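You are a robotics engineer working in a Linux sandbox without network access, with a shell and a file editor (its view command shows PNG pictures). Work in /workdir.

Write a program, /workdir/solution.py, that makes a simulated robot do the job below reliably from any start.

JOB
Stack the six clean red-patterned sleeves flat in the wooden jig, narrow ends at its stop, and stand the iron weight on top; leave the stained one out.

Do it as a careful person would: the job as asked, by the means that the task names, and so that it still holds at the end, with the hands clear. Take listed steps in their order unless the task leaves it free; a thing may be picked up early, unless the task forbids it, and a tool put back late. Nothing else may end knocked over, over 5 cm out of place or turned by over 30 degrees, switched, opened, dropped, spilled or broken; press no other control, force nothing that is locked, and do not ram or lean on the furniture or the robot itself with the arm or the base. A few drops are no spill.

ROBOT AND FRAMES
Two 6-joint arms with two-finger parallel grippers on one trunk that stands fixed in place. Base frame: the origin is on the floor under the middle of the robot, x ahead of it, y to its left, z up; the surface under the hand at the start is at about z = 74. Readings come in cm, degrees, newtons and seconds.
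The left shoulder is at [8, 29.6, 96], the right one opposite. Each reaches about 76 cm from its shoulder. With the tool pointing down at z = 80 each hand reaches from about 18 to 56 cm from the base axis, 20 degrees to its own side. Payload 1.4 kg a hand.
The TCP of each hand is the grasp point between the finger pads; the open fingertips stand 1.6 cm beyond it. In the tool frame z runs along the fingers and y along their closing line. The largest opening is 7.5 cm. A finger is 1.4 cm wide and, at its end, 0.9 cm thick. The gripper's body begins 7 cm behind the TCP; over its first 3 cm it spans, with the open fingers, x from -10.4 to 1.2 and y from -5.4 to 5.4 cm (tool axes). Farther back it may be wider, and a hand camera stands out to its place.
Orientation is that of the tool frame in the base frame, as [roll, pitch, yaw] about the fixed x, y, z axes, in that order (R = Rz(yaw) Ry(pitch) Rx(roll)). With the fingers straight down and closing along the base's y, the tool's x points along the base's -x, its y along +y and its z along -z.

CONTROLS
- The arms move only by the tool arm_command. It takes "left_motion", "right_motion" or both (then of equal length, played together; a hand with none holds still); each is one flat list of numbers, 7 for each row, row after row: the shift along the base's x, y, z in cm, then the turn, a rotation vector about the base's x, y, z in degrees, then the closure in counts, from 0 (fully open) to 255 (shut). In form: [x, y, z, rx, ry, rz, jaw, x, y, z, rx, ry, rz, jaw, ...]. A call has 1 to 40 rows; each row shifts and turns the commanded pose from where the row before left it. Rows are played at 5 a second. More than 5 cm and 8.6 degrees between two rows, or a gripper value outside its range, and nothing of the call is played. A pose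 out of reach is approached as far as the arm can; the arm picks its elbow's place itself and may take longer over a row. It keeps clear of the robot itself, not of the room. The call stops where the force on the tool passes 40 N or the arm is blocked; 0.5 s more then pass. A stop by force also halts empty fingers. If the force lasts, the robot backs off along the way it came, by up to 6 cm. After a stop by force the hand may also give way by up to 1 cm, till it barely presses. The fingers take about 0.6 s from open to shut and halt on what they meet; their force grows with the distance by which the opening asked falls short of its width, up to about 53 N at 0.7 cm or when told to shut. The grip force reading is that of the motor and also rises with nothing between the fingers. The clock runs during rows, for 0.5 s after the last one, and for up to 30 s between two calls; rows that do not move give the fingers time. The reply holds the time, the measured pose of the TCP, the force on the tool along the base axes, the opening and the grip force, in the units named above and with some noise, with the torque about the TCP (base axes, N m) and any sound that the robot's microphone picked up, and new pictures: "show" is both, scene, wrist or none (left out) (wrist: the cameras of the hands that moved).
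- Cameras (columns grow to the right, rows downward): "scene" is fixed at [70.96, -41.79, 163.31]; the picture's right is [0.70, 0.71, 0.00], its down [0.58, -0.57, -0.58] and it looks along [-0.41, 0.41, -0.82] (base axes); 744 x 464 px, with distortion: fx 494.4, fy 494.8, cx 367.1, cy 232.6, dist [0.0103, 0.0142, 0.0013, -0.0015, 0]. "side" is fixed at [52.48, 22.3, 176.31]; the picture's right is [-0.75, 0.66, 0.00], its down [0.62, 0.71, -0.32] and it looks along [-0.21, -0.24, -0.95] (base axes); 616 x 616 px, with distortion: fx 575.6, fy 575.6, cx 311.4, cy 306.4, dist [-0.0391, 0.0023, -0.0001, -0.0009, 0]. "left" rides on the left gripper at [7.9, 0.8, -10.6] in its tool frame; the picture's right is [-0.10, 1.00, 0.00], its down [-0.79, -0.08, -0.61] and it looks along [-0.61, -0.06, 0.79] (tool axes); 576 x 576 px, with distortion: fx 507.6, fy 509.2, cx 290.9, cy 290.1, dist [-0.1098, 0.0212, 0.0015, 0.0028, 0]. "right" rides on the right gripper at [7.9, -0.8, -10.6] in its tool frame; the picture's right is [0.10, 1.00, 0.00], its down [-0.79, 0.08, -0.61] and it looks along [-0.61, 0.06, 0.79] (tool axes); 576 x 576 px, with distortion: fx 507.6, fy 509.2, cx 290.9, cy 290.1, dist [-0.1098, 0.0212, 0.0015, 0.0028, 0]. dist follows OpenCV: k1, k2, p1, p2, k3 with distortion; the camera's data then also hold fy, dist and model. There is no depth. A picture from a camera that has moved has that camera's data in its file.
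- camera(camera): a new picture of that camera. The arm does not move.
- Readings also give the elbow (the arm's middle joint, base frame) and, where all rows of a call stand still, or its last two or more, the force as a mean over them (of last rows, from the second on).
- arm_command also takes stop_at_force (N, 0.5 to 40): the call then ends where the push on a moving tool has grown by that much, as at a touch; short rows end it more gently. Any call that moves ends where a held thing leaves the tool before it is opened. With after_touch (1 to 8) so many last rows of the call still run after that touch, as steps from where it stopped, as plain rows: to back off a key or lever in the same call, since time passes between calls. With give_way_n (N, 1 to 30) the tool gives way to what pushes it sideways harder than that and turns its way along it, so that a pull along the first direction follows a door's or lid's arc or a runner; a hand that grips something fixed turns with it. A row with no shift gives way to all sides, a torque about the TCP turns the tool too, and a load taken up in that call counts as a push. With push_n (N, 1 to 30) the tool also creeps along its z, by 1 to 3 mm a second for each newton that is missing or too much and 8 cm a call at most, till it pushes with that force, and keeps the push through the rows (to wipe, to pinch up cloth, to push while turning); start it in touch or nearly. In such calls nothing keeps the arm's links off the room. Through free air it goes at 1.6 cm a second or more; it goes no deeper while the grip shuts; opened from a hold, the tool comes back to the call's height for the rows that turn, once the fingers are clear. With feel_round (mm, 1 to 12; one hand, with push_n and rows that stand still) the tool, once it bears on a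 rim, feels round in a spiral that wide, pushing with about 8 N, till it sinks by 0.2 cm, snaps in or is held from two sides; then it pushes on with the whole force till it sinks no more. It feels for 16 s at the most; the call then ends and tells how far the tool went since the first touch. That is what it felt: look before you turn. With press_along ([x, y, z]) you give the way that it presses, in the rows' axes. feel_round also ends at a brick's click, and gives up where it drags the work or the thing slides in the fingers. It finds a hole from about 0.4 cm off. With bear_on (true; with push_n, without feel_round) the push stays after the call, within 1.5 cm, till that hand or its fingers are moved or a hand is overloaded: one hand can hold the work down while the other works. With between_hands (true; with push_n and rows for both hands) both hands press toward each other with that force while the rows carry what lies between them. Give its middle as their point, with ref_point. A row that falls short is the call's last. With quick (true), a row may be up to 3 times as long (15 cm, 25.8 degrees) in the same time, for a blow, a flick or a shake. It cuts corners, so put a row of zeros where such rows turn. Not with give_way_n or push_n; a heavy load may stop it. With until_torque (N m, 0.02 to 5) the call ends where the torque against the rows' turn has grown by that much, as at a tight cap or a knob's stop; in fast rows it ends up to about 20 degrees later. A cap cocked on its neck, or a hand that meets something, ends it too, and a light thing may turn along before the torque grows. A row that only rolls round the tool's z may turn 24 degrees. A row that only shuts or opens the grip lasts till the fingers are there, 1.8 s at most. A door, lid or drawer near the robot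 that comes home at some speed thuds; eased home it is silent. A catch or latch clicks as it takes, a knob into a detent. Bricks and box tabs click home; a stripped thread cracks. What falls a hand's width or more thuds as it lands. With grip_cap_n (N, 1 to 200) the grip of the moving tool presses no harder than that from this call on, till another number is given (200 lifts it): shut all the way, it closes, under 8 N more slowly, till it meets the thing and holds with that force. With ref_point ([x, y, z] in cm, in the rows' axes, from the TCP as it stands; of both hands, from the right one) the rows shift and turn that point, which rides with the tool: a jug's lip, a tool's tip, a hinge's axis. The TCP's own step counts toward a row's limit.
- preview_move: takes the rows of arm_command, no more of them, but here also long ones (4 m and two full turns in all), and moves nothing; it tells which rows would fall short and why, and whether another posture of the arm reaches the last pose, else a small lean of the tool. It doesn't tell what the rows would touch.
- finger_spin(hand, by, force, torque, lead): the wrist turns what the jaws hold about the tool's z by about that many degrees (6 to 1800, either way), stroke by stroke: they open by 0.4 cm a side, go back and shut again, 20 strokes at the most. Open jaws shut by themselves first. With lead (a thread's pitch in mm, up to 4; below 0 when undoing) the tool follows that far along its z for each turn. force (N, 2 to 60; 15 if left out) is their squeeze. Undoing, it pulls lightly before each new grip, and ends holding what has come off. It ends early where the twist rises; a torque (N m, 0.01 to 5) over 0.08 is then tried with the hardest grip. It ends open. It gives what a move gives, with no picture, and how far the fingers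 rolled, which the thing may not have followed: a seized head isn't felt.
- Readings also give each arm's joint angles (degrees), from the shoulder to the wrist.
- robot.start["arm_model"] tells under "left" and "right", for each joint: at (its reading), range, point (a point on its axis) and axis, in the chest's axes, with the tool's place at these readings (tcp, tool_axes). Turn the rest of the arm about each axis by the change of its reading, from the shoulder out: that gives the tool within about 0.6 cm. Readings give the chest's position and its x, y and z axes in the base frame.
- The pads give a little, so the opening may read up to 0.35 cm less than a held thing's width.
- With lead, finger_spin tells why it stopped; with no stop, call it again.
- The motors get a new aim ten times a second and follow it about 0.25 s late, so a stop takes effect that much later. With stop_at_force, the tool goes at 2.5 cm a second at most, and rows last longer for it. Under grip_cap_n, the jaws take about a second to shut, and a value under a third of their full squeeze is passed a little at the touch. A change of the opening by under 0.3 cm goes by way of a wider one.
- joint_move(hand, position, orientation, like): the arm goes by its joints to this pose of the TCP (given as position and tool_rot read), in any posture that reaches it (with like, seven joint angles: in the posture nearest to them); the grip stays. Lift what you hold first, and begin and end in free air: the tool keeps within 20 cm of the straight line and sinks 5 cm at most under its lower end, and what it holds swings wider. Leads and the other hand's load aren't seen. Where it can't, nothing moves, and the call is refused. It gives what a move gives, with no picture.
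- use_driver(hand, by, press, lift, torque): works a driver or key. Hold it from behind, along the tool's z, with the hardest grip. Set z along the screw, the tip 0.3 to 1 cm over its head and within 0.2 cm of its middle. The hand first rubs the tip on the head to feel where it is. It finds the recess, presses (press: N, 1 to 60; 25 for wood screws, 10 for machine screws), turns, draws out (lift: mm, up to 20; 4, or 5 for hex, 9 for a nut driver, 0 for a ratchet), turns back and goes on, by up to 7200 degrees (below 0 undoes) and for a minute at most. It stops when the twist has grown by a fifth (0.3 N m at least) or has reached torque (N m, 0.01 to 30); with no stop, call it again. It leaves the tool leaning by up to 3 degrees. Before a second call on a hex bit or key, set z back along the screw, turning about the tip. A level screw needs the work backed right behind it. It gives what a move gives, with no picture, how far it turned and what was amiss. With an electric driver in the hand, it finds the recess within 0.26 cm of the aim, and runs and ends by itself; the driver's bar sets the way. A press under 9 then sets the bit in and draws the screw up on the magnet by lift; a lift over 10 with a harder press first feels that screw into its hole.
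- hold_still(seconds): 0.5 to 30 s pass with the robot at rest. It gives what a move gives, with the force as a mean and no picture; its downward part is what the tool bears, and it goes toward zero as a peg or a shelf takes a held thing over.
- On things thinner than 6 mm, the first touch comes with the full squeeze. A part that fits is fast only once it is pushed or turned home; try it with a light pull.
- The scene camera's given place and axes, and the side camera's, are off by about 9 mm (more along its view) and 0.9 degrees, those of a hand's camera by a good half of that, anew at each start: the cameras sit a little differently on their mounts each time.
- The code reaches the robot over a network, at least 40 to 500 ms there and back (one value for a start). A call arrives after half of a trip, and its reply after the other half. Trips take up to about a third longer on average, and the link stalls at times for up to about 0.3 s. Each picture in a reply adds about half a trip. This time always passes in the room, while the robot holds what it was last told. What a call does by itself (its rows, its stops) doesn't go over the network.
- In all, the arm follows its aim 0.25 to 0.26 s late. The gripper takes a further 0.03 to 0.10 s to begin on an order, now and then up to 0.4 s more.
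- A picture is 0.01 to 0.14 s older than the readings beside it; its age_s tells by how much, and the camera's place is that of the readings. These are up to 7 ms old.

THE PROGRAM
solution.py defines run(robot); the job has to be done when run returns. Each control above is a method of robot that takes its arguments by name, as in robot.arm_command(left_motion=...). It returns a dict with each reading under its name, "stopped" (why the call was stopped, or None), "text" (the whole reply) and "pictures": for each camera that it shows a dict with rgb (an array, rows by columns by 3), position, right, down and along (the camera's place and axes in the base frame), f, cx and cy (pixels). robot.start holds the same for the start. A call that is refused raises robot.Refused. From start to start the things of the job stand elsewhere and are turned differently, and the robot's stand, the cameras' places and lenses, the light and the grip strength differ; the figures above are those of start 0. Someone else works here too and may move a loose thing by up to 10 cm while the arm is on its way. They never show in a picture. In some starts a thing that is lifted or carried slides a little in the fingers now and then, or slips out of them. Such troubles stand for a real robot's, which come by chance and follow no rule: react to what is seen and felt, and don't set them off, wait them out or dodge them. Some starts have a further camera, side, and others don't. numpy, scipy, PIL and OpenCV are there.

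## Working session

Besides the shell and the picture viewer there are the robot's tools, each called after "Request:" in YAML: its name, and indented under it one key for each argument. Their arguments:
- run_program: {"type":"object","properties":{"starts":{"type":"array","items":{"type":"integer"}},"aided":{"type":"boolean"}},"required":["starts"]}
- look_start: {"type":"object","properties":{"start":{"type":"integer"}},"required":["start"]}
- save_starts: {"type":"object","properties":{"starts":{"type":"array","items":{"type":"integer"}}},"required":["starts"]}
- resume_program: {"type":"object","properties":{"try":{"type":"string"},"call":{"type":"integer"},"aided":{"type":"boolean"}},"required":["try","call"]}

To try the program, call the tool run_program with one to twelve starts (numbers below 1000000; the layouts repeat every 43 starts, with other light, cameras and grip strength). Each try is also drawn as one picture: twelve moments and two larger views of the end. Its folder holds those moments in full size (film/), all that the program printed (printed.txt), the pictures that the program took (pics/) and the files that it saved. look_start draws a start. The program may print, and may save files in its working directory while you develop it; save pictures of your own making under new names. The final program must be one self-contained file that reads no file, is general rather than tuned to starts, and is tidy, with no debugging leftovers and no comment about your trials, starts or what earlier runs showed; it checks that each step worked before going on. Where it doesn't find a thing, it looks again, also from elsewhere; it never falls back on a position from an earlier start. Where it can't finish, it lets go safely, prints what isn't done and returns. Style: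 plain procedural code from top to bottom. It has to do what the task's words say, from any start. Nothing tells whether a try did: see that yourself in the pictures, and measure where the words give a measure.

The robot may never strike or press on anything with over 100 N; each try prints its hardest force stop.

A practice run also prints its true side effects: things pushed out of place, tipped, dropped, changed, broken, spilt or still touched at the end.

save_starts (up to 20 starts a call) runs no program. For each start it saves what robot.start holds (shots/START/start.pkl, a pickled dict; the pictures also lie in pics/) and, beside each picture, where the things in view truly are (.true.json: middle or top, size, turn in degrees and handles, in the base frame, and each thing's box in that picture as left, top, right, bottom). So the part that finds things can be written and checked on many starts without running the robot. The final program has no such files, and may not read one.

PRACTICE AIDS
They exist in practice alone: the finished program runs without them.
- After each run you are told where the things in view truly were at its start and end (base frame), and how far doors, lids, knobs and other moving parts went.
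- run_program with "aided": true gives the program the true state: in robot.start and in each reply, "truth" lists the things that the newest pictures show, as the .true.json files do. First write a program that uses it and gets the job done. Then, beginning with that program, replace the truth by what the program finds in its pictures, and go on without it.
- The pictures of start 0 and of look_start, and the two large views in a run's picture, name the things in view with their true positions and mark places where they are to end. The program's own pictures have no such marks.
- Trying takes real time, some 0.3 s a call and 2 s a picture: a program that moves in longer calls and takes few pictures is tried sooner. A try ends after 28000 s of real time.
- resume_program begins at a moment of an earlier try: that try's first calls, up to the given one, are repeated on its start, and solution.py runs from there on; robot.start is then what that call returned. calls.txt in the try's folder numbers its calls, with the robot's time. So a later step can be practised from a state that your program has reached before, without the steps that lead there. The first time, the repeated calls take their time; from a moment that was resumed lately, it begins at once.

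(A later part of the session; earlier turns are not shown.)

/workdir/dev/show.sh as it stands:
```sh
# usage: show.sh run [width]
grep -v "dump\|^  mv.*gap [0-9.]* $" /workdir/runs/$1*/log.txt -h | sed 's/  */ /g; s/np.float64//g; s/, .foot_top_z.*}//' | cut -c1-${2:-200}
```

Request:
run_program:
  starts: [15,16,22]
  aided: true

```text
start 15: the program ran to its end; ended at 613 s after 398 calls; force stops 0; side effects: none; picture: runs/060_start15/film.png
truly, at the start (base frame, cm): red-patterned sleeve middle [33.4, 49.2, 75.0]; red-patterned sleeve middle [33.7, 41.9, 75.0]; red-patterned sleeve middle [34.0, 35.1, 75.0]; red-patterned sleeve middle [33.4, 27.9, 75.0]; red-patterned sleeve middle [34.0, 13.9, 75.0]; red-patterned sleeve middle [33.4, 6.8, 75.0]; round iron weight middle [55.2, -6.8, 76.3], turned -95.0 degrees; steel printing frame middle [26.0, -44.5, 74.9], turned -90.0 degrees; red locking key middle [31.5, -27.0, 75.0], turned -98.0 degrees; letter r block middle [42.8, -38.0, 75.2], turned -96.0 degrees; red locking key middle [23.5, -27.0, 75.0], turned -83.0 degrees; spit picture block middle [42.8, -31.5, 75.2], turned -2.0 degrees; letter a block middle [42.8, -25.0, 75.2], turned -87.0 degrees; letter a block middle [50.5, -36.1, 75.2], turned 88.0 degrees; stained red-patterned sleeve middle [33.7, 21.1, 75.0]; letter s block middle [50.5, -41.7, 75.2], turned -93.0 degrees
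truly, at the end (base frame, cm): red-patterned sleeve middle [33.0, -9.8, 75.8]; red-patterned sleeve middle [33.6, -9.4, 75.5]; red-patterned sleeve middle [33.6, -9.3, 75.4]; red-patterned sleeve middle [33.6, -9.3, 75.3]; red-patterned sleeve middle [33.5, -9.3, 75.3]; round iron weight middle [31.2, -9.8, 77.8], turned -84.0 degrees; steel printing frame middle [26.0, -44.5, 74.9], turned -90.0 degrees; red locking key middle [23.5, -27.0, 75.0], turned -83.0 degrees; red locking key middle [31.5, -27.0, 75.0], turned -98.0 degrees; letter r block middle [42.8, -38.0, 75.2], turned -96.0 degrees; spit picture block middle [42.8, -31.5, 75.2], turned -2.0 degrees; letter a block middle [42.8, -25.0, 75.2], turned -87.0 degrees; letter a block middle [50.5, -36.1, 75.2], turned 88.0 degrees; letter s block middle [50.5, -41.7, 75.2], turned -93.0 degrees; letter o block middle [50.5, -30.6, 75.2], turned -85.0 degrees; yellow spacing bar middle [28.5, -62.0, 74.6], turned 2.0 degrees

start 16: the program ran to its end; ended at 464 s after 315 calls; force stops 0; side effects: none; picture: runs/060_start16/film.png
truly, at the start (base frame, cm): red-patterned sleeve middle [33.4, 39.2, 75.0]; red-patterned sleeve middle [33.7, 31.9, 75.0]; red-patterned sleeve middle [34.0, 25.1, 75.0]; red-patterned sleeve middle [33.4, 17.9, 75.0]; red-patterned sleeve middle [34.0, 4.0, 75.0]; red-patterned sleeve middle [33.4, -3.2, 75.0]; round iron weight middle [55.2, -15.7, 76.3], turned 8.0 degrees; red locking key middle [31.5, -37.0, 75.0], turned -98.0 degrees; red locking key middle [23.5, -37.0, 75.0], turned -83.0 degrees; steel printing frame middle [26.0, -54.5, 74.9], turned -90.0 degrees; stained red-patterned sleeve middle [33.7, 11.1, 75.0]; spit picture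 block middle [42.8, -41.5, 75.2], turned -2.0 degrees; letter r block middle [42.8, -48.0, 75.2], turned -96.0 degrees; letter a block middle [42.8, -35.0, 75.2], turned -87.0 degrees; letter o block middle [50.5, -40.6, 75.2], turned -85.0 degrees; letter a block middle [50.5, -46.1, 75.2], turned 88.0 degrees
truly, at the end (base frame, cm): red-patterned sleeve middle [33.6, -19.6, 75.5]; red-patterned sleeve middle [33.6, -19.5, 75.5]; red-patterned sleeve middle [33.6, -19.0, 75.4]; red-patterned sleeve middle [33.6, -19.5, 75.3]; red-patterned sleeve middle [33.6, -19.7, 75.3]; round iron weight middle [31.8, -18.8, 77.7], turned 26.0 degrees; red locking key middle [23.5, -37.0, 75.0], turned -83.0 degrees; red locking key middle [31.5, -37.0, 75.0], turned -98.0 degrees; steel printing frame middle [26.0, -54.5, 74.9], turned -90.0 degrees; spit picture block middle [42.8, -41.5, 75.2], turned -2.0 degrees; letter r block middle [42.8, -48.0, 75.2], turned -96.0 degrees; letter a block middle [42.8, -35.0, 75.2], turned -87.0 degrees; letter o block middle [50.5, -40.6, 75.2], turned -85.0 degrees; letter a block middle [50.5, -46.1, 75.2], turned 88.0 degrees; stained red-patterned sleeve middle [33.4, 10.8, 75.0]; letter m block middle [50.5, -35.0, 75.2], turned -94.0 degrees

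start 22: the program ran to its end; ended at 520 s after 329 calls; force stops 0; side effects: none; picture: runs/060_start22/film.png
truly, at the start (base frame, cm): red-patterned sleeve middle [38.4, 49.2, 75.0]; red-patterned sleeve middle [38.7, 41.9, 75.0]; red-patterned sleeve middle [39.0, 35.1, 75.0]; red-patterned sleeve middle [38.4, 27.9, 75.0]; red-patterned sleeve middle [39.0, 13.9, 75.0]; red-patterned sleeve middle [38.4, 6.8, 75.0]; round iron weight middle [58.0, 3.4, 76.3], turned -26.0 degrees; steel printing frame middle [31.0, -44.5, 74.9], turned -90.0 degrees; red locking key middle [28.5, -27.0, 75.0], turned -83.0 degrees; red locking key middle [36.5, -27.0, 75.0], turned -98.0 degrees; letter r block middle [47.8, -38.0, 75.2], turned -96.0 degrees; spit picture block middle [47.8, -31.5, 75.2], turned -2.0 degrees; letter a block middle [47.8, -25.0, 75.2], turned -87.0 degrees; stained red-patterned sleeve middle [38.7, 21.1, 75.0]; letter a block middle [55.5, -36.1, 75.2], turned 88.0 degrees; letter s block middle [55.5, -41.7, 75.2], turned -93.0 degrees
truly, at the end (base frame, cm): red-patterned sleeve middle [38.6, -10.0, 75.5]; red-patterned sleeve middle [38.5, -9.8, 75.5]; red-patterned sleeve middle [38.5, -9.2, 75.4]; red-patterned sleeve middle [38.5, -9.2, 75.3]; red-patterned sleeve middle [38.7, -9.1, 75.2]; round iron weight middle [37.3, -10.1, 77.7], turned -48.0 degrees; steel printing frame middle [31.0, -44.5, 74.9], turned -90.0 degrees; red locking key middle [28.5, -27.0, 75.0], turned -83.0 degrees; red locking key middle [36.5, -27.0, 75.0], turned -98.0 degrees; letter r block middle [47.8, -38.0, 75.2], turned -96.0 degrees; spit picture block middle [47.8, -31.5, 75.2], turned -2.0 degrees; letter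 a block middle [47.8, -25.0, 75.2], turned -87.0 degrees; yellow spacing bar middle [33.5, -62.0, 74.6], turned 2.0 degrees; stained red-patterned sleeve middle [39.3, 20.9, 75.0]; letter a block middle [55.5, -36.1, 75.2], turned 88.0 degrees; letter s block middle [55.5, -41.7, 75.2], turned -93.0 degrees
```

```bash
cd /workdir; for s in 15 16 22; do echo == $s; sh dev/show.sh 060_start$s 200 | grep -E "SLEEVE|shut|HELD low|TRUE (laid|nudged|end)|faults|drag \[.*\(14|stopped|RESYNC|plan|knob|scene weight|WEIGHT"; done
```

```text
== 15
SLEEVE 0
 shut 15.54 [15.12 -2.29 1.19] 0.18
 HELD low 0.18 tip [15. -3.3 2.5] NF [0.3 2.6 0.2] NN [ 0.4 -2.9 1.4] WN [27.2 -5.7 1.8] WF [27. 6.1 0.2] C [14. 0.1 0.9]
 TRUE laid [ 0.6 0.5 -2.4] z0.3
 faults [1. 0.09 0.01 0.16] [16 14 14 16] [0. 0. 0.1 0.2 0.3 0.3 0.5 0.5 0.5]
 drag [-0.85 -0. 0. ] (14, 0, 0) (0, -8, (-21.951587140921347))
 TRUE nudged [-0.1 0.5 -1.9] z0.3
 faults [0. 0.28 0. 0.15] [13 16 12 16] [-0.5 -0.5 -0.4 -0.4 -0.3 -0.3 -0.2 -0.1 -0.1]
SLEEVE 1
 shut 15.22 [15.27 -2.63 1.1 ] 0.14
 HELD low 0.13 tip [14.6 -3.4 2.5] NF [-0.1 2.7 0.2] NN [-0.1 -2.8 0.7] WN [26.3 -6.3 0.5] WF [26.6 5.6 0.2] C [13.4 0. 0.8]
 TRUE laid [-0.1 0. -0.4] z0.3 [ 0. 0.6 -1.9] z0.3
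 faults [0. 0. 0.13 0.17] [11 15 14 16] [-0.3 -0.3 -0.3 -0.3 -0.2 -0.2 -0.1 -0.1 -0.1]
SLEEVE 2
SLEEVE 3
 shut 15.57 [15.68 -2.16 1.65] 0.14
 HELD low 0.14 tip [15. -3.4 2.4] NF [-0.1 -2.2 1.4] NN [26.4 -6. 2.7] WN [26.9 5.7 0.3] WF [-0. 3.2 0.2] C [13.6 0.2 1.2]
 TRUE laid [-0.1 0. 0.2] z0.3 [-0.1 0.6 -2.4] z0.4 [ 0.1 0.6 -1.9] z0.3
 faults [1. 0.02 0.16 0.11] [12 15 13 16] [-0.4 -0.4 -0.3 -0.2 -0.2 -0.1 -0.1 0. 0. ]
SLEEVE 4
 shut 15.5 [15.48 -2.16 1.31] 0.11
 HELD low 0.11 tip [15.1 -3.3 2.5] NF [-0. 2.3 0.3] NN [ 0.3 -3.2 1.4] WN [27. -5.4 1.5] WF [26.6 6.5 0.2] C [13.8 0.2 1.1]
 TRUE laid [ 0.1 -0.4 1.9] z0.5 [-0.1 0. 0.2] z0.3 [-0.1 0.5 -1.9] z0.4 [ 0.1 0.6 -1.9] z0.3
 faults [0.99 0.03 0.14 0.08] [12 16 14 16] [ 0. -0.1 -0.1 -0.1 -0.2 -0.2 -0.2 -0.2 -0.1]
SLEEVE 5
 shut 15.73 [15.17 -2.31 1.32] 0.15
 HELD low 0.15 tip [15.2 -3.4 2.5] NF [-0.1 2.1 0.4] NN [ 0.2 -3.3 1.9] WN [27. -5.3 1.9] WF [26.4 6.5 0.3] C [13.7 0.1 1.3]
 TRUE laid [ 0. -0.6 2.4] z0.5 [-0.1 0. 0.2] z0.3 [-0.1 0.5 -1.9] z0.4 [ 0.1 0.6 -1.9] z0.3
 faults [0.62 0. 0.2 0.14] [16 16 13 16] [ 0.1 0.1 0. 0. 0. -0.1 -0.1 -0.1 -0.1]
SLEEVE 6
 shut 15.03 [14.9 -2.26 1.68] 0.03
 shut 14.9 [14.58 -2.58 1.01] 0.14
 HELD low 0.14 tip [14.7 -3.3 2.9] NF [0.5 2.3 0.6] NN [ 0.6 -3. 2.6] WN [27.4 -5.9 3.2] WF [27.3 5.8 0.4] C [14.3 -0.1 1.7]
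 TRUE laid [ 0. -0.6 2.4] z0.5 [ 0.5 -0.5 0.6] z0.9 [-0.1 0. 0.2] z0.3 [-0.1 0.5 -1.9] z0.4 [ 0.1 0.6 -1.9] z0.3
 RESYNC 9.37 ["right hand out of reach, approached as far as the arm can: row 1 (row 1: the arm would meet the robot's body; short by 0.9 cm and 2.0 degrees)"]
 faults [0. 1.37 0. 2.53] [ 1 16 0 16] [-0.5 0.3 0.4 0.4 0.4 0.4 0.4 0.3 0.3]
 drag [-0.95 -0. 0. ] (14, 0, 0) (0, -8, (-21.57660141977227))
 TRUE nudged [-0.4 -0.5 0.2] z2.4 [ 0. -0.3 1.3] z0.5 [-0. 0.1 -0.2] z0.3 [ 0. 0.6 -2.4] z0.4 [-0.1 0.6 -2.1] z0.3
 faults [0.69 0.02 0.27 0.15] [12 16 13 16] [ 0. -0.1 -0.1 -0.1 -0.1 -0.1 -0.2 -0.2 -0.2]
 scene weight [55.03 -6.65 74. ] 0.7955084711627982 False [36.13 2.67 74. ]
 WEIGHT [55.2 -6.8 76.3] jig [35.35 2.7 76.3 ] {'tilt': 0 
 plan right 25 3 [55.03 -6.65 74. ] [25.45 38.02]
 knob [-1.4 0.7 0. ] 0.77 [ 0.16 1.74 -2.09] 0.98
 plan right 25 3 [55.19 -4.91 74. ] [27.01 38.02]
 knob [-0.7 0. 0. ] 0.8 [-0.61 0. 0.07] 0.98
 WEIGHT [55.2 -6.8 76.3] jig [35.35 2.7 76.3 ] {'tilt': 0 ('tcp-knob', array([-0.54, 1.84, -1.56]))
 mv r t 503.4 err [-0.64 -0.46 -1.48] [-0.99 2.09 -0.01] F [ 0.1 0.4 -0.6] gap 0.01 stopped in row 7 (right hand): the held thing left the tool; the commanded pose is now the measured one
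 RESYNC 1.67 ['stopped in row 7 (right hand): the held thing left the tool; the commanded pose is now the measured one']
 WEIGHT [53.7 -7.5 76.3] jig [33.85 2. 76.3 ] {'tilt': 0 ('tcp-knob', array([0.32, 2.08, 3.97]))
 scene weight [53.63 -7.35 74. ] 0.8062147720927011 False [34.73 1.95 74. ]
 WEIGHT [53.7 -7.5 76.3] jig [33.85 2. 76.3 ] {'tilt': 0 
 plan right 25 3 [53.63 -7.35 74. ] [25.42 38.02]
 knob [-2.1 0. 0. ] 0.78 [ 0.07 1.61 -2.01] 0.99
 plan right 25 3 [53.7 -5.74 74. ] [26.94 38.02]
 knob [-0.7 0. 0. ] 0.8 [-0.66 0.09 0.06] 0.97
 WEIGHT [53.6 -7.3 76.3] jig [33.75 2.2 76.3 ] {'tilt': 0 ('tcp-knob', array([-0.13, 1.74, -1.2 ]))
 mv r t 528.1 err [-0.21 -0.12 -0.41] [-0.3 0.52 0. ] F [1.2 0.8 0.2] gap 0.01 stopped in row 7 (right hand): the held thing left the tool; the commanded pose is now the measured one
 RESYNC 0.47 ['stopped in row 7 (right hand): the held thing left the tool; the commanded pose is now the measured one']
 WEIGHT [52.2 -8. 76.3] jig [32.35 1.5 76.3 ] {'tilt': 0 ('tcp-knob', array([1.06, 2.32, 5.39]))
 scene weight [52.23 -8.05 74. ] 0.8049312341136956 False [33.34 1.24 74. ]
 WEIGHT [52.2 -8. 76.3] jig [32.35 1.5 76.3 ] {'tilt': 0 
 plan right 15 3 [52.23 -8.05 74. ] [25.39 38.02]
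 knob [-1.4 0.7 0. ] 0.92 [-0.13 1.9 -2.37] 0.99
 plan right 15 3 [52.11 -6.15 74. ] [27.34 38.02]
 knob [-0.7 0. 0. ] 0.83 [-0.5 -0.17 0.17] 0.99
 WEIGHT [52.2 -8. 76.3] jig [32.35 1.5 76.3 ] {'tilt': 0 ('tcp-knob', array([-0.46, 1.72, -1.55]))
 WEIGHT [51.3 -8.5 81.1] jig [31.45 1. 81.1 ] {'tilt': 3 ('tcp-knob', array([-0.04, 1.74, -1.29]))
 WEIGHT [ 33.4 -10.5 83.8] jig [13.55 -1. 83.8 ] {'tilt': 3 ('tcp-knob', array([-0.04, 1.68, -0.21]))
 WEIGHT [ 33.4 -10.3 81.3] jig [13.55 -0.8 81.3 ] {'tilt': 3 ('tcp-knob', array([-0.15, 1.65, -0.36]))
 WEIGHT [ 33.4 -10.4 80.2] jig [13.55 -0.9 80.2 ] {'tilt': 3 ('tcp-knob', array([-0.22, 1.68, -0.34]))
 WEIGHT [ 31.5 -11.8 77.7] jig [11.65 -2.3 77.7 ] {'tilt': 3 ('tcp-knob', array([ 1.19, 2.48, -0.34]))
 mv r t 570.9 err [0.09 0.13 0.06] [ 0.2 -0.23 0.1 ] F [-0.4 -0.6 -0.4] gap 0.01 stopped in row 1 (right hand): the held thing left the tool; the commanded pose is now the measured one
 RESYNC 0.16 ['stopped in row 1 (right hand): the held thing left the tool; the commanded pose is now the measured one']
 scene weight [ 32.03 -11.85 75.8 ] 0.9183826874001699 True [13.17 -2.74 75.8 ]
 WEIGHT [ 31.5 -11.8 77.7] jig [11.65 -2.3 77.7 ] {'tilt': 2 
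 plan right 15 3 [ 32.03 -11.85 75.8 ] [34.86 38.02]
 knob [-1.4 0.7 0. ] 0.96 [-0.9 1.31 -1.17] 0.97
 plan right 15 3 [ 31.14 -10.54 75.8 ] [37.72 38.02]
 knob [0. 0.7 0. ] 0.87 [-0.33 0.02 -0.12] 0.96
 WEIGHT [ 31.4 -11.7 77.7] jig [11.55 -2.2 77.7 ] {'tilt': 1 ('tcp-knob', array([-0.37, 1.33, -0.14]))
 WEIGHT [ 30.8 -12.1 84. ] jig [10.95 -2.6 84. ] {'tilt': 1 ('tcp-knob', array([-0.12, 1.4 , -0.15]))
 WEIGHT [32.2 -9. 81.5] jig [12.35 0.5 81.5 ] {'tilt': 1 ('tcp-knob', array([-0.35, 1.52, -0.3 ]))
 WEIGHT [32.1 -9. 80.1] jig [12.25 0.5 80.1 ] {'tilt': 1 ('tcp-knob', array([-0.45, 1.36, -0.34]))
 WEIGHT [32.6 -8.6 79.1] jig [12.75 0.9 79.1 ] {'tilt': 1 ('tcp-knob', array([-0.48, 1.36, -0.38]))
 WEIGHT [31.5 -9.6 77.8] jig [11.65 -0.1 77.8 ] {'tilt': 1 ('tcp-knob', array([-0.4 , 1.45, -0.55]))
 scene weight [ 31.43 -10.05 75.8 ] 0.9252963647395558 True [12.56 -0.94 75.8 ]
 WEIGHT [31.2 -9.8 77.8] jig [11.35 -0.3 77.8 ] {'tilt': 0 
 TRUE end [-0.3 -0.5 0.4] z2.4 [ 0.1 -0.3 1.7] z0.5 [ 0. -0.1 1.3] z0.4 [-0. 0.1 0.4] z0.3 [ 0.1 0.6 -1.7] z0.4
== 16
SLEEVE 0
 shut 15.48 [15.47 -2.71 0.94] 0.15
 HELD low 0.15 tip [14.4 -3.2 2.3] NF [-0.1 1.5 0.2] NN [-0.1 -3.4 2.8] WN [25.3 -5.6 0.4] WF [25.3 6.4 0.2] C [12.4 0.3 1.7]
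 TRUE laid [ 0.1 -0.6 2.5] z0.3
 faults [0. 0.31 0.02 0.12] [11 12 16 16] [-0.2 -0.2 -0.2 -0.2 -0.2 -0.3 -0.3 -0.3 -0.3]
SLEEVE 1
 shut 15.36 [15.17 -2.51 0.71] 0.14
 HELD low 0.15 tip [14.8 -3.2 2.6] NF [-0.1 2.1 0.2] NN [-0.1 -2.8 3. ] WN [26.4 -6.1 1.5] WF [26.4 5.7 0.3] C [13.4 -0.1 1.4]
 TRUE laid [-0.1 -0.5 2.1] z0.2 [-0.1 -0.3 0. ] z0.3
 faults [0. 0.32 0.12 0.14] [11 11 16 16] [-0.1 -0.1 -0.2 -0.2 -0.2 -0.2 -0.2 -0.2 -0.2]
SLEEVE 2
SLEEVE 3
 shut 15.48 [15.18 -2.5 0.9 ] 0.17
 HELD low 0.14 tip [14.8 -3.3 2.5] NF [-0.1 2.7 0.2] NN [-0.1 -2.8 1.2] WN [26.4 -6.4 1.5] WF [26.6 5.5 0.3] C [13.4 -0.1 1.1]
 TRUE laid [-0.1 -0.4 2. ] z0.2 [-0. -0.3 0. ] z0.3 [-0.1 0. -1.1] z0.4
 faults [0. 0.26 0.15 0.02] [12 10 16 16] [-0.4 -0.4 -0.4 -0.3 -0.3 -0.3 -0.2 -0.2 -0.2]
SLEEVE 4
 shut 14.91 [15.18 -2.61 0.95] 0.11
 HELD low 0.14 tip [14.3 -3.3 2.5] NF [-0.1 -2.1 1.7] NN [26. -6.2 0.6] WN [26.6 5.7 0.3] WF [-0.1 3.3 0.2] C [13.4 0.4 1.2]
 TRUE laid [ 0.1 -0.6 2.4] z0.4 [ 0.1 -0.5 2.2] z0.2 [-0.1 -0.4 1.1] z0.3 [-0.1 0.5 -0.9] z0.6
 faults [0. 0.27 0.15 0.08] [12 10 16 16] [-0.1 -0.2 -0.2 -0.2 -0.2 -0.2 -0.2 -0.2 -0.1]
SLEEVE 5
 shut 15.53 [15.7 -2.36 0.65] 0.17
 HELD low 0.17 tip [14.9 -3.4 2.5] NF [-0.1 1.6 0.3] NN [-0. -3.2 3.3] WN [26. -5.9 0.9] WF [25.9 6.1 0.4] C [13. 0.1 1.6]
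 TRUE laid [-0.1 -0.6 1.9] z0.6 [ 0.1 -0.6 2.4] z0.4 [ 0.1 -0.5 2.2] z0.2 [-0.1 -0.4 1.1] z0.3 [-0. 0.5 0. ] z0.4
 faults [0. 0.32 0.2 0.07] [13 11 16 16] [ 0. -0.1 -0.1 -0.1 -0.1 -0.2 -0.2 -0.2 -0.2]
SLEEVE 6
 shut 15.22 [15.13 -2.4 0.69] 0.16
 HELD low 0.16 tip [14.5 -3.4 2.5] NF [-0.1 1.8 0.4] NN [-0.1 -3.2 2.9] WN [26. -5.8 1.1] WF [26. 6.1 0.5] C [13. 0. 1.6]
 TRUE laid [-0.1 -0.6 1.9] z0.6 [ 0.1 -0.6 2.4] z0.4 [ 0. -0.5 2.1] z0.6 [ 0.1 -0.5 2.2] z0.2 [ 0. -0.4 1.1] z0.3 [-0. 0.5 0. ] z0.4
 faults [0. 0.21 0.13 0.11] [13 10 16 16] [ 0. 0. 0. 0. 0. -0.1 -0.2 -0.1 -0.2]
 scene weight [ 55.49 -16.26 74. ] 0.8182932613322595 False [35.96 3.84 74. ]
 WEIGHT [ 55.2 -15.7 76.3] jig [35.35 3.8 76.3 ] {'tilt': 0 
 plan right 15 3 [ 55.49 -16.26 74. ] [15.51 21.03]
 knob [-0.7 2.8 0. ] 0.85 [ 0.62 3.2 -1.93] 1.0
 plan right 25 3 [ 56.12 -13.06 74. ] [18.67 33.03]
 knob [-0.7 0. 0. ] 0.79 [-0.9 -0.26 0.43] 0.99
 WEIGHT [ 55.1 -15.5 76.3] jig [35.25 4. 76.3 ] {'tilt': 0 ('tcp-knob', array([ 0.27, 2.24, -0.84]))
 WEIGHT [ 53.5 -16.1 80.4] jig [33.65 3.4 80.4 ] {'tilt': 4 ('tcp-knob', array([ 0.71, 2.37, -0.53]))
 WEIGHT [ 33. -21.4 82.8] jig [13.15 -1.9 82.8 ] {'tilt': 1 ('tcp-knob', array([0.6 , 1.92, 0.24]))
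 WEIGHT [ 33.3 -21.1 80.9] jig [13.45 -1.6 80.9 ] {'tilt': 1 ('tcp-knob', array([0.5 , 1.92, 0.16]))
 WEIGHT [ 33.4 -21. 79.8] jig [13.55 -1.5 79.8 ] {'tilt': 1 ('tcp-knob', array([0.53, 1.66, 0.09]))
 WEIGHT [ 32.3 -21.4 77.8] jig [12.45 -1.9 77.8 ] {'tilt': 1 ('tcp-knob', array([ 0.54, 1.65, -0.15]))
 scene weight [ 32.89 -22.36 75.8 ] 0.911637773687378 True [13.53 -2.85 75.8 ]
 WEIGHT [ 32.2 -21.6 77.7] jig [12.35 -2.1 77.7 ] {'tilt': 2 
 plan right 15 3 [ 32.89 -22.36 75.8 ] [15.85 21.03]
 knob [0. 2.1 0. ] 0.89 [-0.33 2.19 -0.31] 0.98
 plan right 15 3 [ 32.57 -20.17 75.8 ] [20.3 21.03]
 knob [-0.7 0.7 0. ] 0.77 [-0.6 0.2 -0.33] 0.98
 WEIGHT [ 32.9 -21.1 77.8] jig [13.05 -1.6 77.8 ] {'tilt': 3 ('tcp-knob', array([-0.21, 1.39, 0.38]))
 WEIGHT [ 32. -21.4 84.1] jig [12.15 -1.9 84.1 ] {'tilt': 1 ('tcp-knob', array([0.26, 1.52, 0.54]))
 WEIGHT [ 32.8 -18.4 81.5] jig [12.95 1.1 81.5 ] {'tilt': 1 ('tcp-knob', array([-0.09, 1.64, 0.36]))
 WEIGHT [ 32.6 -18.5 80. ] jig [12.75 1. 80. ] {'tilt': 1 ('tcp-knob', array([-0.13, 1.38, 0.32]))
 WEIGHT [ 33.2 -18.3 78.9] jig [13.35 1.2 78.9 ] {'tilt': 2 ('tcp-knob', array([-0.22, 1.41, 0.27]))
 WEIGHT [ 32. -18.8 77.8] jig [12.15 0.7 77.8 ] {'tilt': 3 ('tcp-knob', array([-0.07, 1.4 , 0.21]))
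 scene weight [ 32.59 -19.66 75.8 ] 0.9454653416808205 True [13.16 -0.16 75.8 ]
 WEIGHT [ 31.8 -18.8 77.7] jig [11.95 0.7 77.7 ] {'tilt': 0 
 TRUE end [ 0.1 -0.5 1.5] z0.6 [ 0.1 -0.4 1.9] z0.5 [ 0. -0.4 1.1] z0.3 [0.1 0.5 0. ] z0.4 s[-0.1 30.5 -0.9] z0.1
== 22
SLEEVE 0
 shut 15.55 [15.4 -2.14 1.39] 0.17
 HELD low 0.17 tip [15.1 -3.4 2.5] NF [0.3 2.2 0.2] NN [ 0.4 -3.2 1.6] WN [27.2 -5.5 2.5] WF [27. 6.2 0.2] C [14. 0. 1.2]
 TRUE laid [ 0.3 -0.6 1.5] z0.3
 faults [1. 0.18 0.01 0. ] [16 16 13 16] [ 0. 0. 0. 0. 0. 0. -0.1 0. 0. ]
SLEEVE 1
 shut 14.89 [15.05 -2.1 1.44] 0.16
 HELD low 0.16 tip [14.6 -3.5 2.5] NF [-0. 2.5 0.2] NN [-0.1 -2.9 2. ] WN [26.6 -6.3 3.1] WF [26.9 5.3 0.3] C [13.7 -0.3 1.4]
 TRUE laid [ 0.2 -0.6 1.7] z0.3 [-0. -0.4 -0.2] z0.5
 faults [0.92 0.17 0.12 0. ] [16 16 13 16] [ 0. 0. 0. 0. 0. -0.1 -0.1 -0.1 -0.1]
SLEEVE 2
SLEEVE 3
 shut 15.65 [15.82 -1.89 2. ] 0.15
 HELD low 0.15 tip [15.3 -3.5 2.6] NF [-0. -2.7 1.9] NN [26.6 -6.7 3.3] WN [27. 4.8 0.3] WF [0.2 2.7 0.2] C [13.8 -0.4 1.5]
 TRUE laid [ 0.2 -0.6 1.7] z0.3 [-0.1 -0.5 0.6] z0.5 [ 0.1 -0.2 -0.6] z0.5
 faults [0.85 0.17 0.15 0. ] [16 16 12 16] [-0.3 -0.3 -0.3 -0.2 -0.2 -0.3 -0.1 -0.1 -0.1]
SLEEVE 4
 shut 15.13 [15.08 -2.11 1.48] 0.15
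 HELD low 0.15 tip [14.7 -3.5 2.5] NF [ 0.2 -2.8 2.2] NN [26.8 -6.6 3.5] WN [27.2 4.9 0.4] WF [0.3 2.4 0.3] C [13.9 -0.5 1.6]
 TRUE laid [ 0.2 -0.6 1.7] z0.3 [-0.1 -0.5 0.6] z0.5 [ 0.2 -0.3 -1.6] z3.0 [ 0.1 -0.3 -0.4] z0.5
 faults [ 0.71 15.83 0.17 0. ] [16 16 13 16] [3.2 2.5 1.9 1.5 0.9 0.6 0.4 0.2 0.1]
 TRUE nudged [0.2 0.2 0.6] z0.2 [-0.1 0.3 -0.2] z0.5 [ 0.2 0.5 -0.9] z0.5 [ 0. 0.5 -1.1] z0.5
 faults [0.08 0.19 0.11 0. ] [13 16 13 16] [-0.1 -0.1 0. -0.1 0. 0. 0.1 0.1 0.1]
SLEEVE 5
 shut 15.43 [15.23 -2.6 0.94] 0.15
 HELD low 0.15 tip [15.1 -3.4 2.7] NF [0.1 2.1 0.5] NN [ 0.1 -3.2 2.5] WN [26.9 -6. 4. ] WF [26.8 5.4 0.4] C [13.8 -0.4 1.8]
 TRUE laid [ 0.1 -0.5 0. ] z0.7 [0.2 0.2 0.7] z0.2 [-0.1 0.2 0.3] z0.5 [-0.1 0.3 -0.2] z0.5 [ 0. 0.5 -0.9] z0.5
 faults [0.83 0.33 0.14 0. ] [16 16 13 16] [-0.3 -0.3 -0.3 -0.2 -0.2 -0.2 -0.2 -0.2 -0.2]
SLEEVE 6
 shut 15.48 [15.43 -2.11 1.37] 0.15
 HELD low 0.15 tip [15.2 -3.4 2.5] NF [0.1 2.5 0.6] NN [ 0.1 -2.9 2.3] WN [26.8 -6.1 3.6] WF [27. 5.4 0.5] C [13.8 -0.3 1.6]
 TRUE laid [-0.1 -0.6 1.3] z0.7 [ 0.1 -0.5 0. ] z0.7 [0.2 0.2 0.7] z0.2 [-0.1 0.3 -0.2] z0.4 [ 0. 0.5 -0.9] z0.5
 faults [0.9 0.3 0.12 0. ] [16 16 13 16] [-0.2 -0.1 -0.1 -0.1 -0.1 -0.1 0. -0.1 -0.1]
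 scene weight [57.16 2.94 74. ] 0.8141282384476687 False [32.95 12.05 74. ]
 WEIGHT [58. 3.4 76.3] jig [33.15 12.9 76.3 ] {'tilt': 0 
 plan left 33 3 [57.16 2.94 74. ] [-27.88 -50.7 ]
 knob [1.4 1.4 0. ] 0.88 [ 1.61 1.44 -0.41] 0.98
 plan left 33 3 [58.77 4.38 74. ] [-25.9 -50.7]
 knob [0. 0. 0.] 0.86 [-0.21 0.11 0.33] 0.98
 WEIGHT [58. 3.4 76.3] jig [33.15 12.9 76.3 ] {'tilt': 0 ('tcp-knob', array([0.65, 0.98, 0.62]))
 WEIGHT [56.5 4.3 79.7] jig [31.65 13.8 79.7 ] {'tilt': 5 ('tcp-knob', array([0.87, 0.71, 0.92]))
 WEIGHT [37. -9.7 81.4] jig [12.15 -0.2 81.4 ] {'tilt': 2 ('tcp-knob', array([1.01, 0.43, 1.12]))
 WEIGHT [ 37.5 -10.2 80.4] jig [12.65 -0.7 80.4 ] {'tilt': 1 ('tcp-knob', array([0.86, 0.65, 1.03]))
 WEIGHT [ 37.6 -10.4 79. ] jig [12.75 -0.9 79. ] {'tilt': 1 ('tcp-knob', array([0.93, 0.55, 1.05]))
 WEIGHT [ 37.4 -10.1 77.8] jig [12.55 -0.6 77.8 ] {'tilt': 1 ('tcp-knob', array([0.95, 0.56, 1.01]))
 scene weight [37.16 -9.86 75.8 ] 0.956525636460491 True [12.95 -0.75 75.8 ]
 WEIGHT [ 37.3 -10.1 77.7] jig [12.45 -0.6 77.7 ] {'tilt': 0 
 TRUE end [-0.1 -0.6 1.3] z0.5 [ 0.1 -0.5 0. ] z0.6 [-0.1 0.2 0.4] z0.4 [0.2 0.2 0.9] z0.2 [ 0. 0.5 -0.9] z0.4 s[ 0.7 30.2 1.1] z0.1
```

View /workdir/runs/060_start15/film.png

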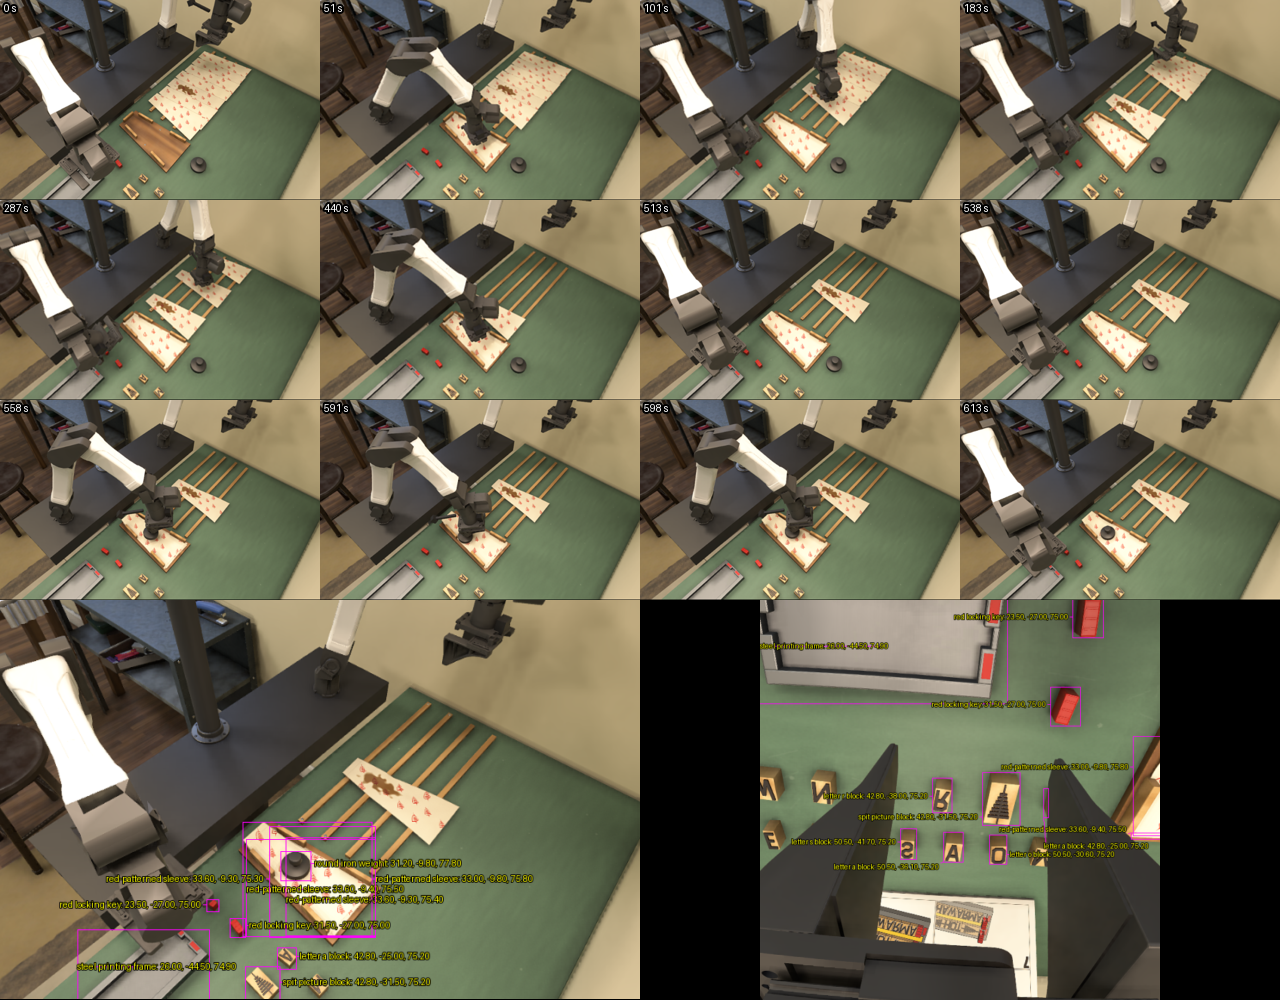

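```bash
cd /workdir; ls; wc -l dev/p1.py dev/p2.py dev/p3.py dev/p4.py dev/dbg.py solution.py; cat dev/p2.py
```

```text
dev
pics
runs
shots
solution.py
start0
   324 dev/p1.py
   186 dev/p2.py
   313 dev/p3.py
   149 dev/p4.py
    50 dev/dbg.py
  1022 solution.py
  2044 total


# ---------------------------------------------------------------- arms

class Unfinished(Exception):
    """A step failed although it was tried again."""


JOINTS = [0, 1, 3, 4, 5, 6]
PLAY = np.array([0.3, 1.45, 1.15, 0.75, 0.85, 0.55])


def forward(arm, q):
    """Pose of the TCP at these joint angles, and how it changes with each of them."""
    model, axes, shift, joints = arm["model"], np.eye(3), arm["chest"], []
    for angle, j in zip(q, JOINTS):
        point, axis = axes @ model["point"][j] + shift, axes @ model["axis"][j]
        joints.append((point, axis))
        step = spin(axis * (angle - model["at"][j]))
        axes, shift = step @ axes, step @ (shift - point) + point
    tcp = axes @ model["tcp"] + shift
    points, lines = np.array(joints).transpose(1, 0, 2)
    return tcp, axes @ np.transpose(model["tool_axes"]), np.vstack([np.radians(np.cross(lines, tcp - points).T), lines.T])


def inverse(arm, place, axes, q):
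    """Joint angles for a pose, starting from q, and what is left of the distance to it."""
    low, high = np.array(arm["model"]["range"])[JOINTS].T
    for _ in range(25):
        tcp, now, jacobian = forward(arm, q)
        error = np.r_[place - tcp, rotvec(axes @ now.T)]
        if np.abs(error).max() < 0.005:
            break
        step = np.linalg.solve(jacobian.T @ jacobian + 1e-4 * np.eye(6), jacobian.T @ error)
        q = np.clip(q + step / max(1, np.abs(step).max() / 20), low, high)
    return q, np.abs(error).max()


def believe(arm, bias):
    """Take the joints to stand this far from their motors' readings."""
    arm["bias"] = bias
    arm["place"], arm["axes"], _ = forward(arm, arm["motors"] + bias)


def read(arm, reply):
    name = arm["name"]
    place, axes = np.array(reply[name + "_position"], float), turn(*reply[name + "_tool_rot"])
    arm["motors"] = inverse(arm, place, axes, np.array(reply[name + "_joint angles"], float)[JOINTS])[0]
    arm["gap"], arm["force"], arm["reply"] = reply[name + "_finger_gap"], np.array(reply[name + "_force"], float), reply
    believe(arm, arm["bias"])


def new_arm(robot, name):
    arm = {"name": name, "robot": robot, "model": robot.start["arm_model"][name], "chest": np.array(robot.start["chest position"], float),
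           "opening": 7.5, "lead": np.array([-PLAY, PLAY]), "bias": np.zeros(6), "mount": None, "located": False}
    read(arm, robot.start)
    arm["aim"], arm["home"] = (arm["place"], arm["axes"]), (arm["place"] - [3, 0, 0], arm["axes"])
    return arm


def learn(arm, way, moved):
    """Note how far each joint has stayed behind its aim: a small surprise is friction, a large one a load, which acts both ways."""
    lag = inverse(arm, *arm["aim"], arm["motors"])[0] - arm["motors"]
    change = lag - np.where(way > 0, arm["lead"][1], arm["lead"][0])
    driven = moved | (way * change > 0)
    change = np.where(driven, change, lag - np.clip(lag, *arm["lead"]))
    friction = np.clip(change, -0.3 - 0.5 * PLAY, 0.3 + 0.5 * PLAY)
    arm["lead"] = arm["lead"] + change - friction + friction * driven * np.where([way < 0, way > 0], 0.8, 0.15)


def move(arm, poses, opening=None, step=3.0, rest=1, free=True, **options):
    """Take the TCP through the poses on straight lines, aiming each joint past its goal by its friction.

    In free air, where the arm comes to rest teaches how much that friction is, and a stopped move is finished slowly.
    Tells whether all rows were played; if not, the aim is taken anew from where the arm stands."""
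    arm["opening"] = arm["opening"] if opening is None else opening
    counts = 255 * (1 - arm["opening"] / 7.5)
    origin, before, (aim, aim_axes) = arm["place"], arm["motors"], arm["aim"]
    lead = np.clip(inverse(arm, aim, aim_axes, before)[0] - before, *arm["lead"])
    place, axes, rows, passed, way = arm["place"], arm["axes"], [], [], np.zeros(6)
    q = anchor = before + arm["bias"]
    for k, (goal, goal_axes) in enumerate(poses):
        swing = rotvec(goal_axes @ axes.T)
        n = int(max(np.linalg.norm(goal - place) / step, np.linalg.norm(swing) / (2.5 * step))) + 1
        for s in np.arange(1, n + 1) / n:
            q = inverse(arm, place + s * (goal - place), spin(s * swing) @ axes, q)[0]
            moving = np.abs(q - anchor) > 0.08
            way, anchor = np.where(moving, np.sign(q - anchor), way), np.where(moving, q, anchor)
            lead = np.where(way > 0, arm["lead"][1], np.where(way < 0, arm["lead"][0], 0.6 * lead + 0.4 * arm["lead"].mean(0)))
            target, target_axes, _ = forward(arm, q - arm["bias"] + lead)
            row = np.r_[target - aim, rotvec(target_axes @ aim_axes.T)]
            parts = int(max(np.linalg.norm(row[:3]) / 4.9, np.linalg.norm(row[3:]) / 8.4)) + 1
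            rows += [[*(row / parts), counts]] * parts
            passed.append((place + (s - 0.5 / n) * (goal - place), k))
            aim, aim_axes = target, target_axes
        place, axes = goal, goal_axes
    rows += [[0, 0, 0, 0, 0, 0, counts]] * rest
    for k in range(0, len(rows), 40):
        chosen = {key: value for key, value in options.items() if key != "show" or k + 40 >= len(rows)}
        reply = arm["robot"].arm_command(**{arm["name"] + "_motion": np.ravel(rows[k:k + 40]).tolist()}, **chosen)
        stopped, short = bool(reply["stopped"]), "out of reach" in reply["text"]
        if stopped or short:
            break
    read(arm, reply)
    missing, loaded = np.linalg.norm(place - arm["place"]), arm["gap"] > arm["opening"] + 1
    arm["aim"] = aim, aim_axes
    if len(poses): note('  mv', arm["name"][0], 't %.1f' % reply['t'], 'err', arm['place'] - poses[-1][0], rotvec(arm['axes'] @ poses[-1][1].T), 'F', arm['force'], 'gap', arm['gap'], reply['stopped'] or '')  #D
    if stopped or short or free and rest and missing > 2.5 and not loaded:
        arm["aim"] = forward(arm, arm["motors"] + (0 if stopped else lead))[:2]
        note('   RESYNC', round(missing, 2), [l for l in reply['text'].split('\n') if 'reach' in l or 'commanded' in l])  #D
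    elif free and rest:
        learn(arm, way, way * (arm["motors"] - before) > 0.15)
    if stopped and free and passed and missing > 3:
        if "stop_at_force" in options and missing > np.linalg.norm(place - origin) - 1:
            raise Unfinished("the %s arm is blocked" % arm["name"])
        k = min(passed, key=lambda point: np.linalg.norm(point[0] - arm["place"]))[1]
        return move(arm, poses[k:], step=1, rest=rest, **dict(options, stop_at_force=30))
    return not (stopped or short)


def arrive(arm, pose, within, **options):
    """Move to a pose, and again while the arm comes to rest too far from it."""
    for _ in range(4):
        move(arm, [pose], **options)
        if np.linalg.norm(arm["place"] - pose[0]) < within:
            break


def tip_at(frame, point, tilt, gap=0.0):
    """The TCP pose that puts the right-hand fingertip at a point of a flat frame (z above the deck), the tool tilted from straight down."""
    axes = turn(z=frame[2] + tilt[2]) @ turn(x=tilt[0]) @ turn(y=tilt[1]) @ DOWN
    return outof(frame, point) + [0, 0, DECK] - axes @ [0, -gap / 2, 1.6], axes


def tip_of(arm, frame, gap=0.0):
    return into(frame, arm["place"] + arm["axes"] @ [0, -gap / 2, 1.6]) - [0, 0, DECK]


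def touch(arm, frame, point, tilt, gap=0.0):
    """Lower the fingertip toward this point, and on past it, until something holds it up. Returns its height there."""
    for depth in point[2] - np.array([0, 0.5, 1.0]):
        move(arm, [tip_at(frame, (point[0], point[1], depth), tilt, gap)], step=1, free=False)
        level = tip_of(arm, frame, gap)[2]
        note('   touch', tip_of(arm, frame, gap) - [point[0], point[1], 0], depth)  #D
        if level > depth + 0.3:
            break
    return level


def from_shoulder(arm, point):
    return (point - arm["chest"] - arm["model"]["point"][0]) * [1, 1, 0]


def outward(arm, point):
    return unit(from_shoulder(arm, point))


def bearing(arm, point):
    return np.degrees(np.arctan2(*outward(arm, point)[1::-1]))


def reaches(arm, pose, spare=2.5):
    return inverse(arm, pose[0] + spare * outward(arm, pose[0]), pose[1], arm["motors"])[1] < 0.05


def withdraw(arm):
    """Straight up, then back to the arm's resting place."""
    if np.linalg.norm(arm["place"] - arm["home"][0]) > 4:
        lift = arm["place"] + [0, 0, max(0, DECK + 10 - arm["place"][2])] - outward(arm, arm["place"])
        move(arm, [(lift, arm["axes"]), arm["home"]], rest=0)


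def hand_view(arm):
    """What the hand's camera shows now, placed where the arm is believed to be."""
    name = arm["name"]
    picture = arm["reply"].get("pictures", {}).get(name) or arm["robot"].camera(camera=name)["pictures"][name]
    if arm["mount"] is None:
        arm["mount"] = find_mount(picture, *forward(arm, arm["motors"])[:2], arm["gap"])
    view = dict(new_view(picture), place=arm["place"] + arm["axes"] @ arm["mount"][0], axes=arm["axes"] @ arm["mount"][1])
    mask_fingers(view, arm["place"], arm["axes"], arm["gap"])
    return view


def correct(arm, change):
    q = inverse(arm, arm["place"] + change[:3], spin(change[3:]) @ arm["axes"], arm["motors"] + arm["bias"])[0]
    believe(arm, q - arm["motors"])
```

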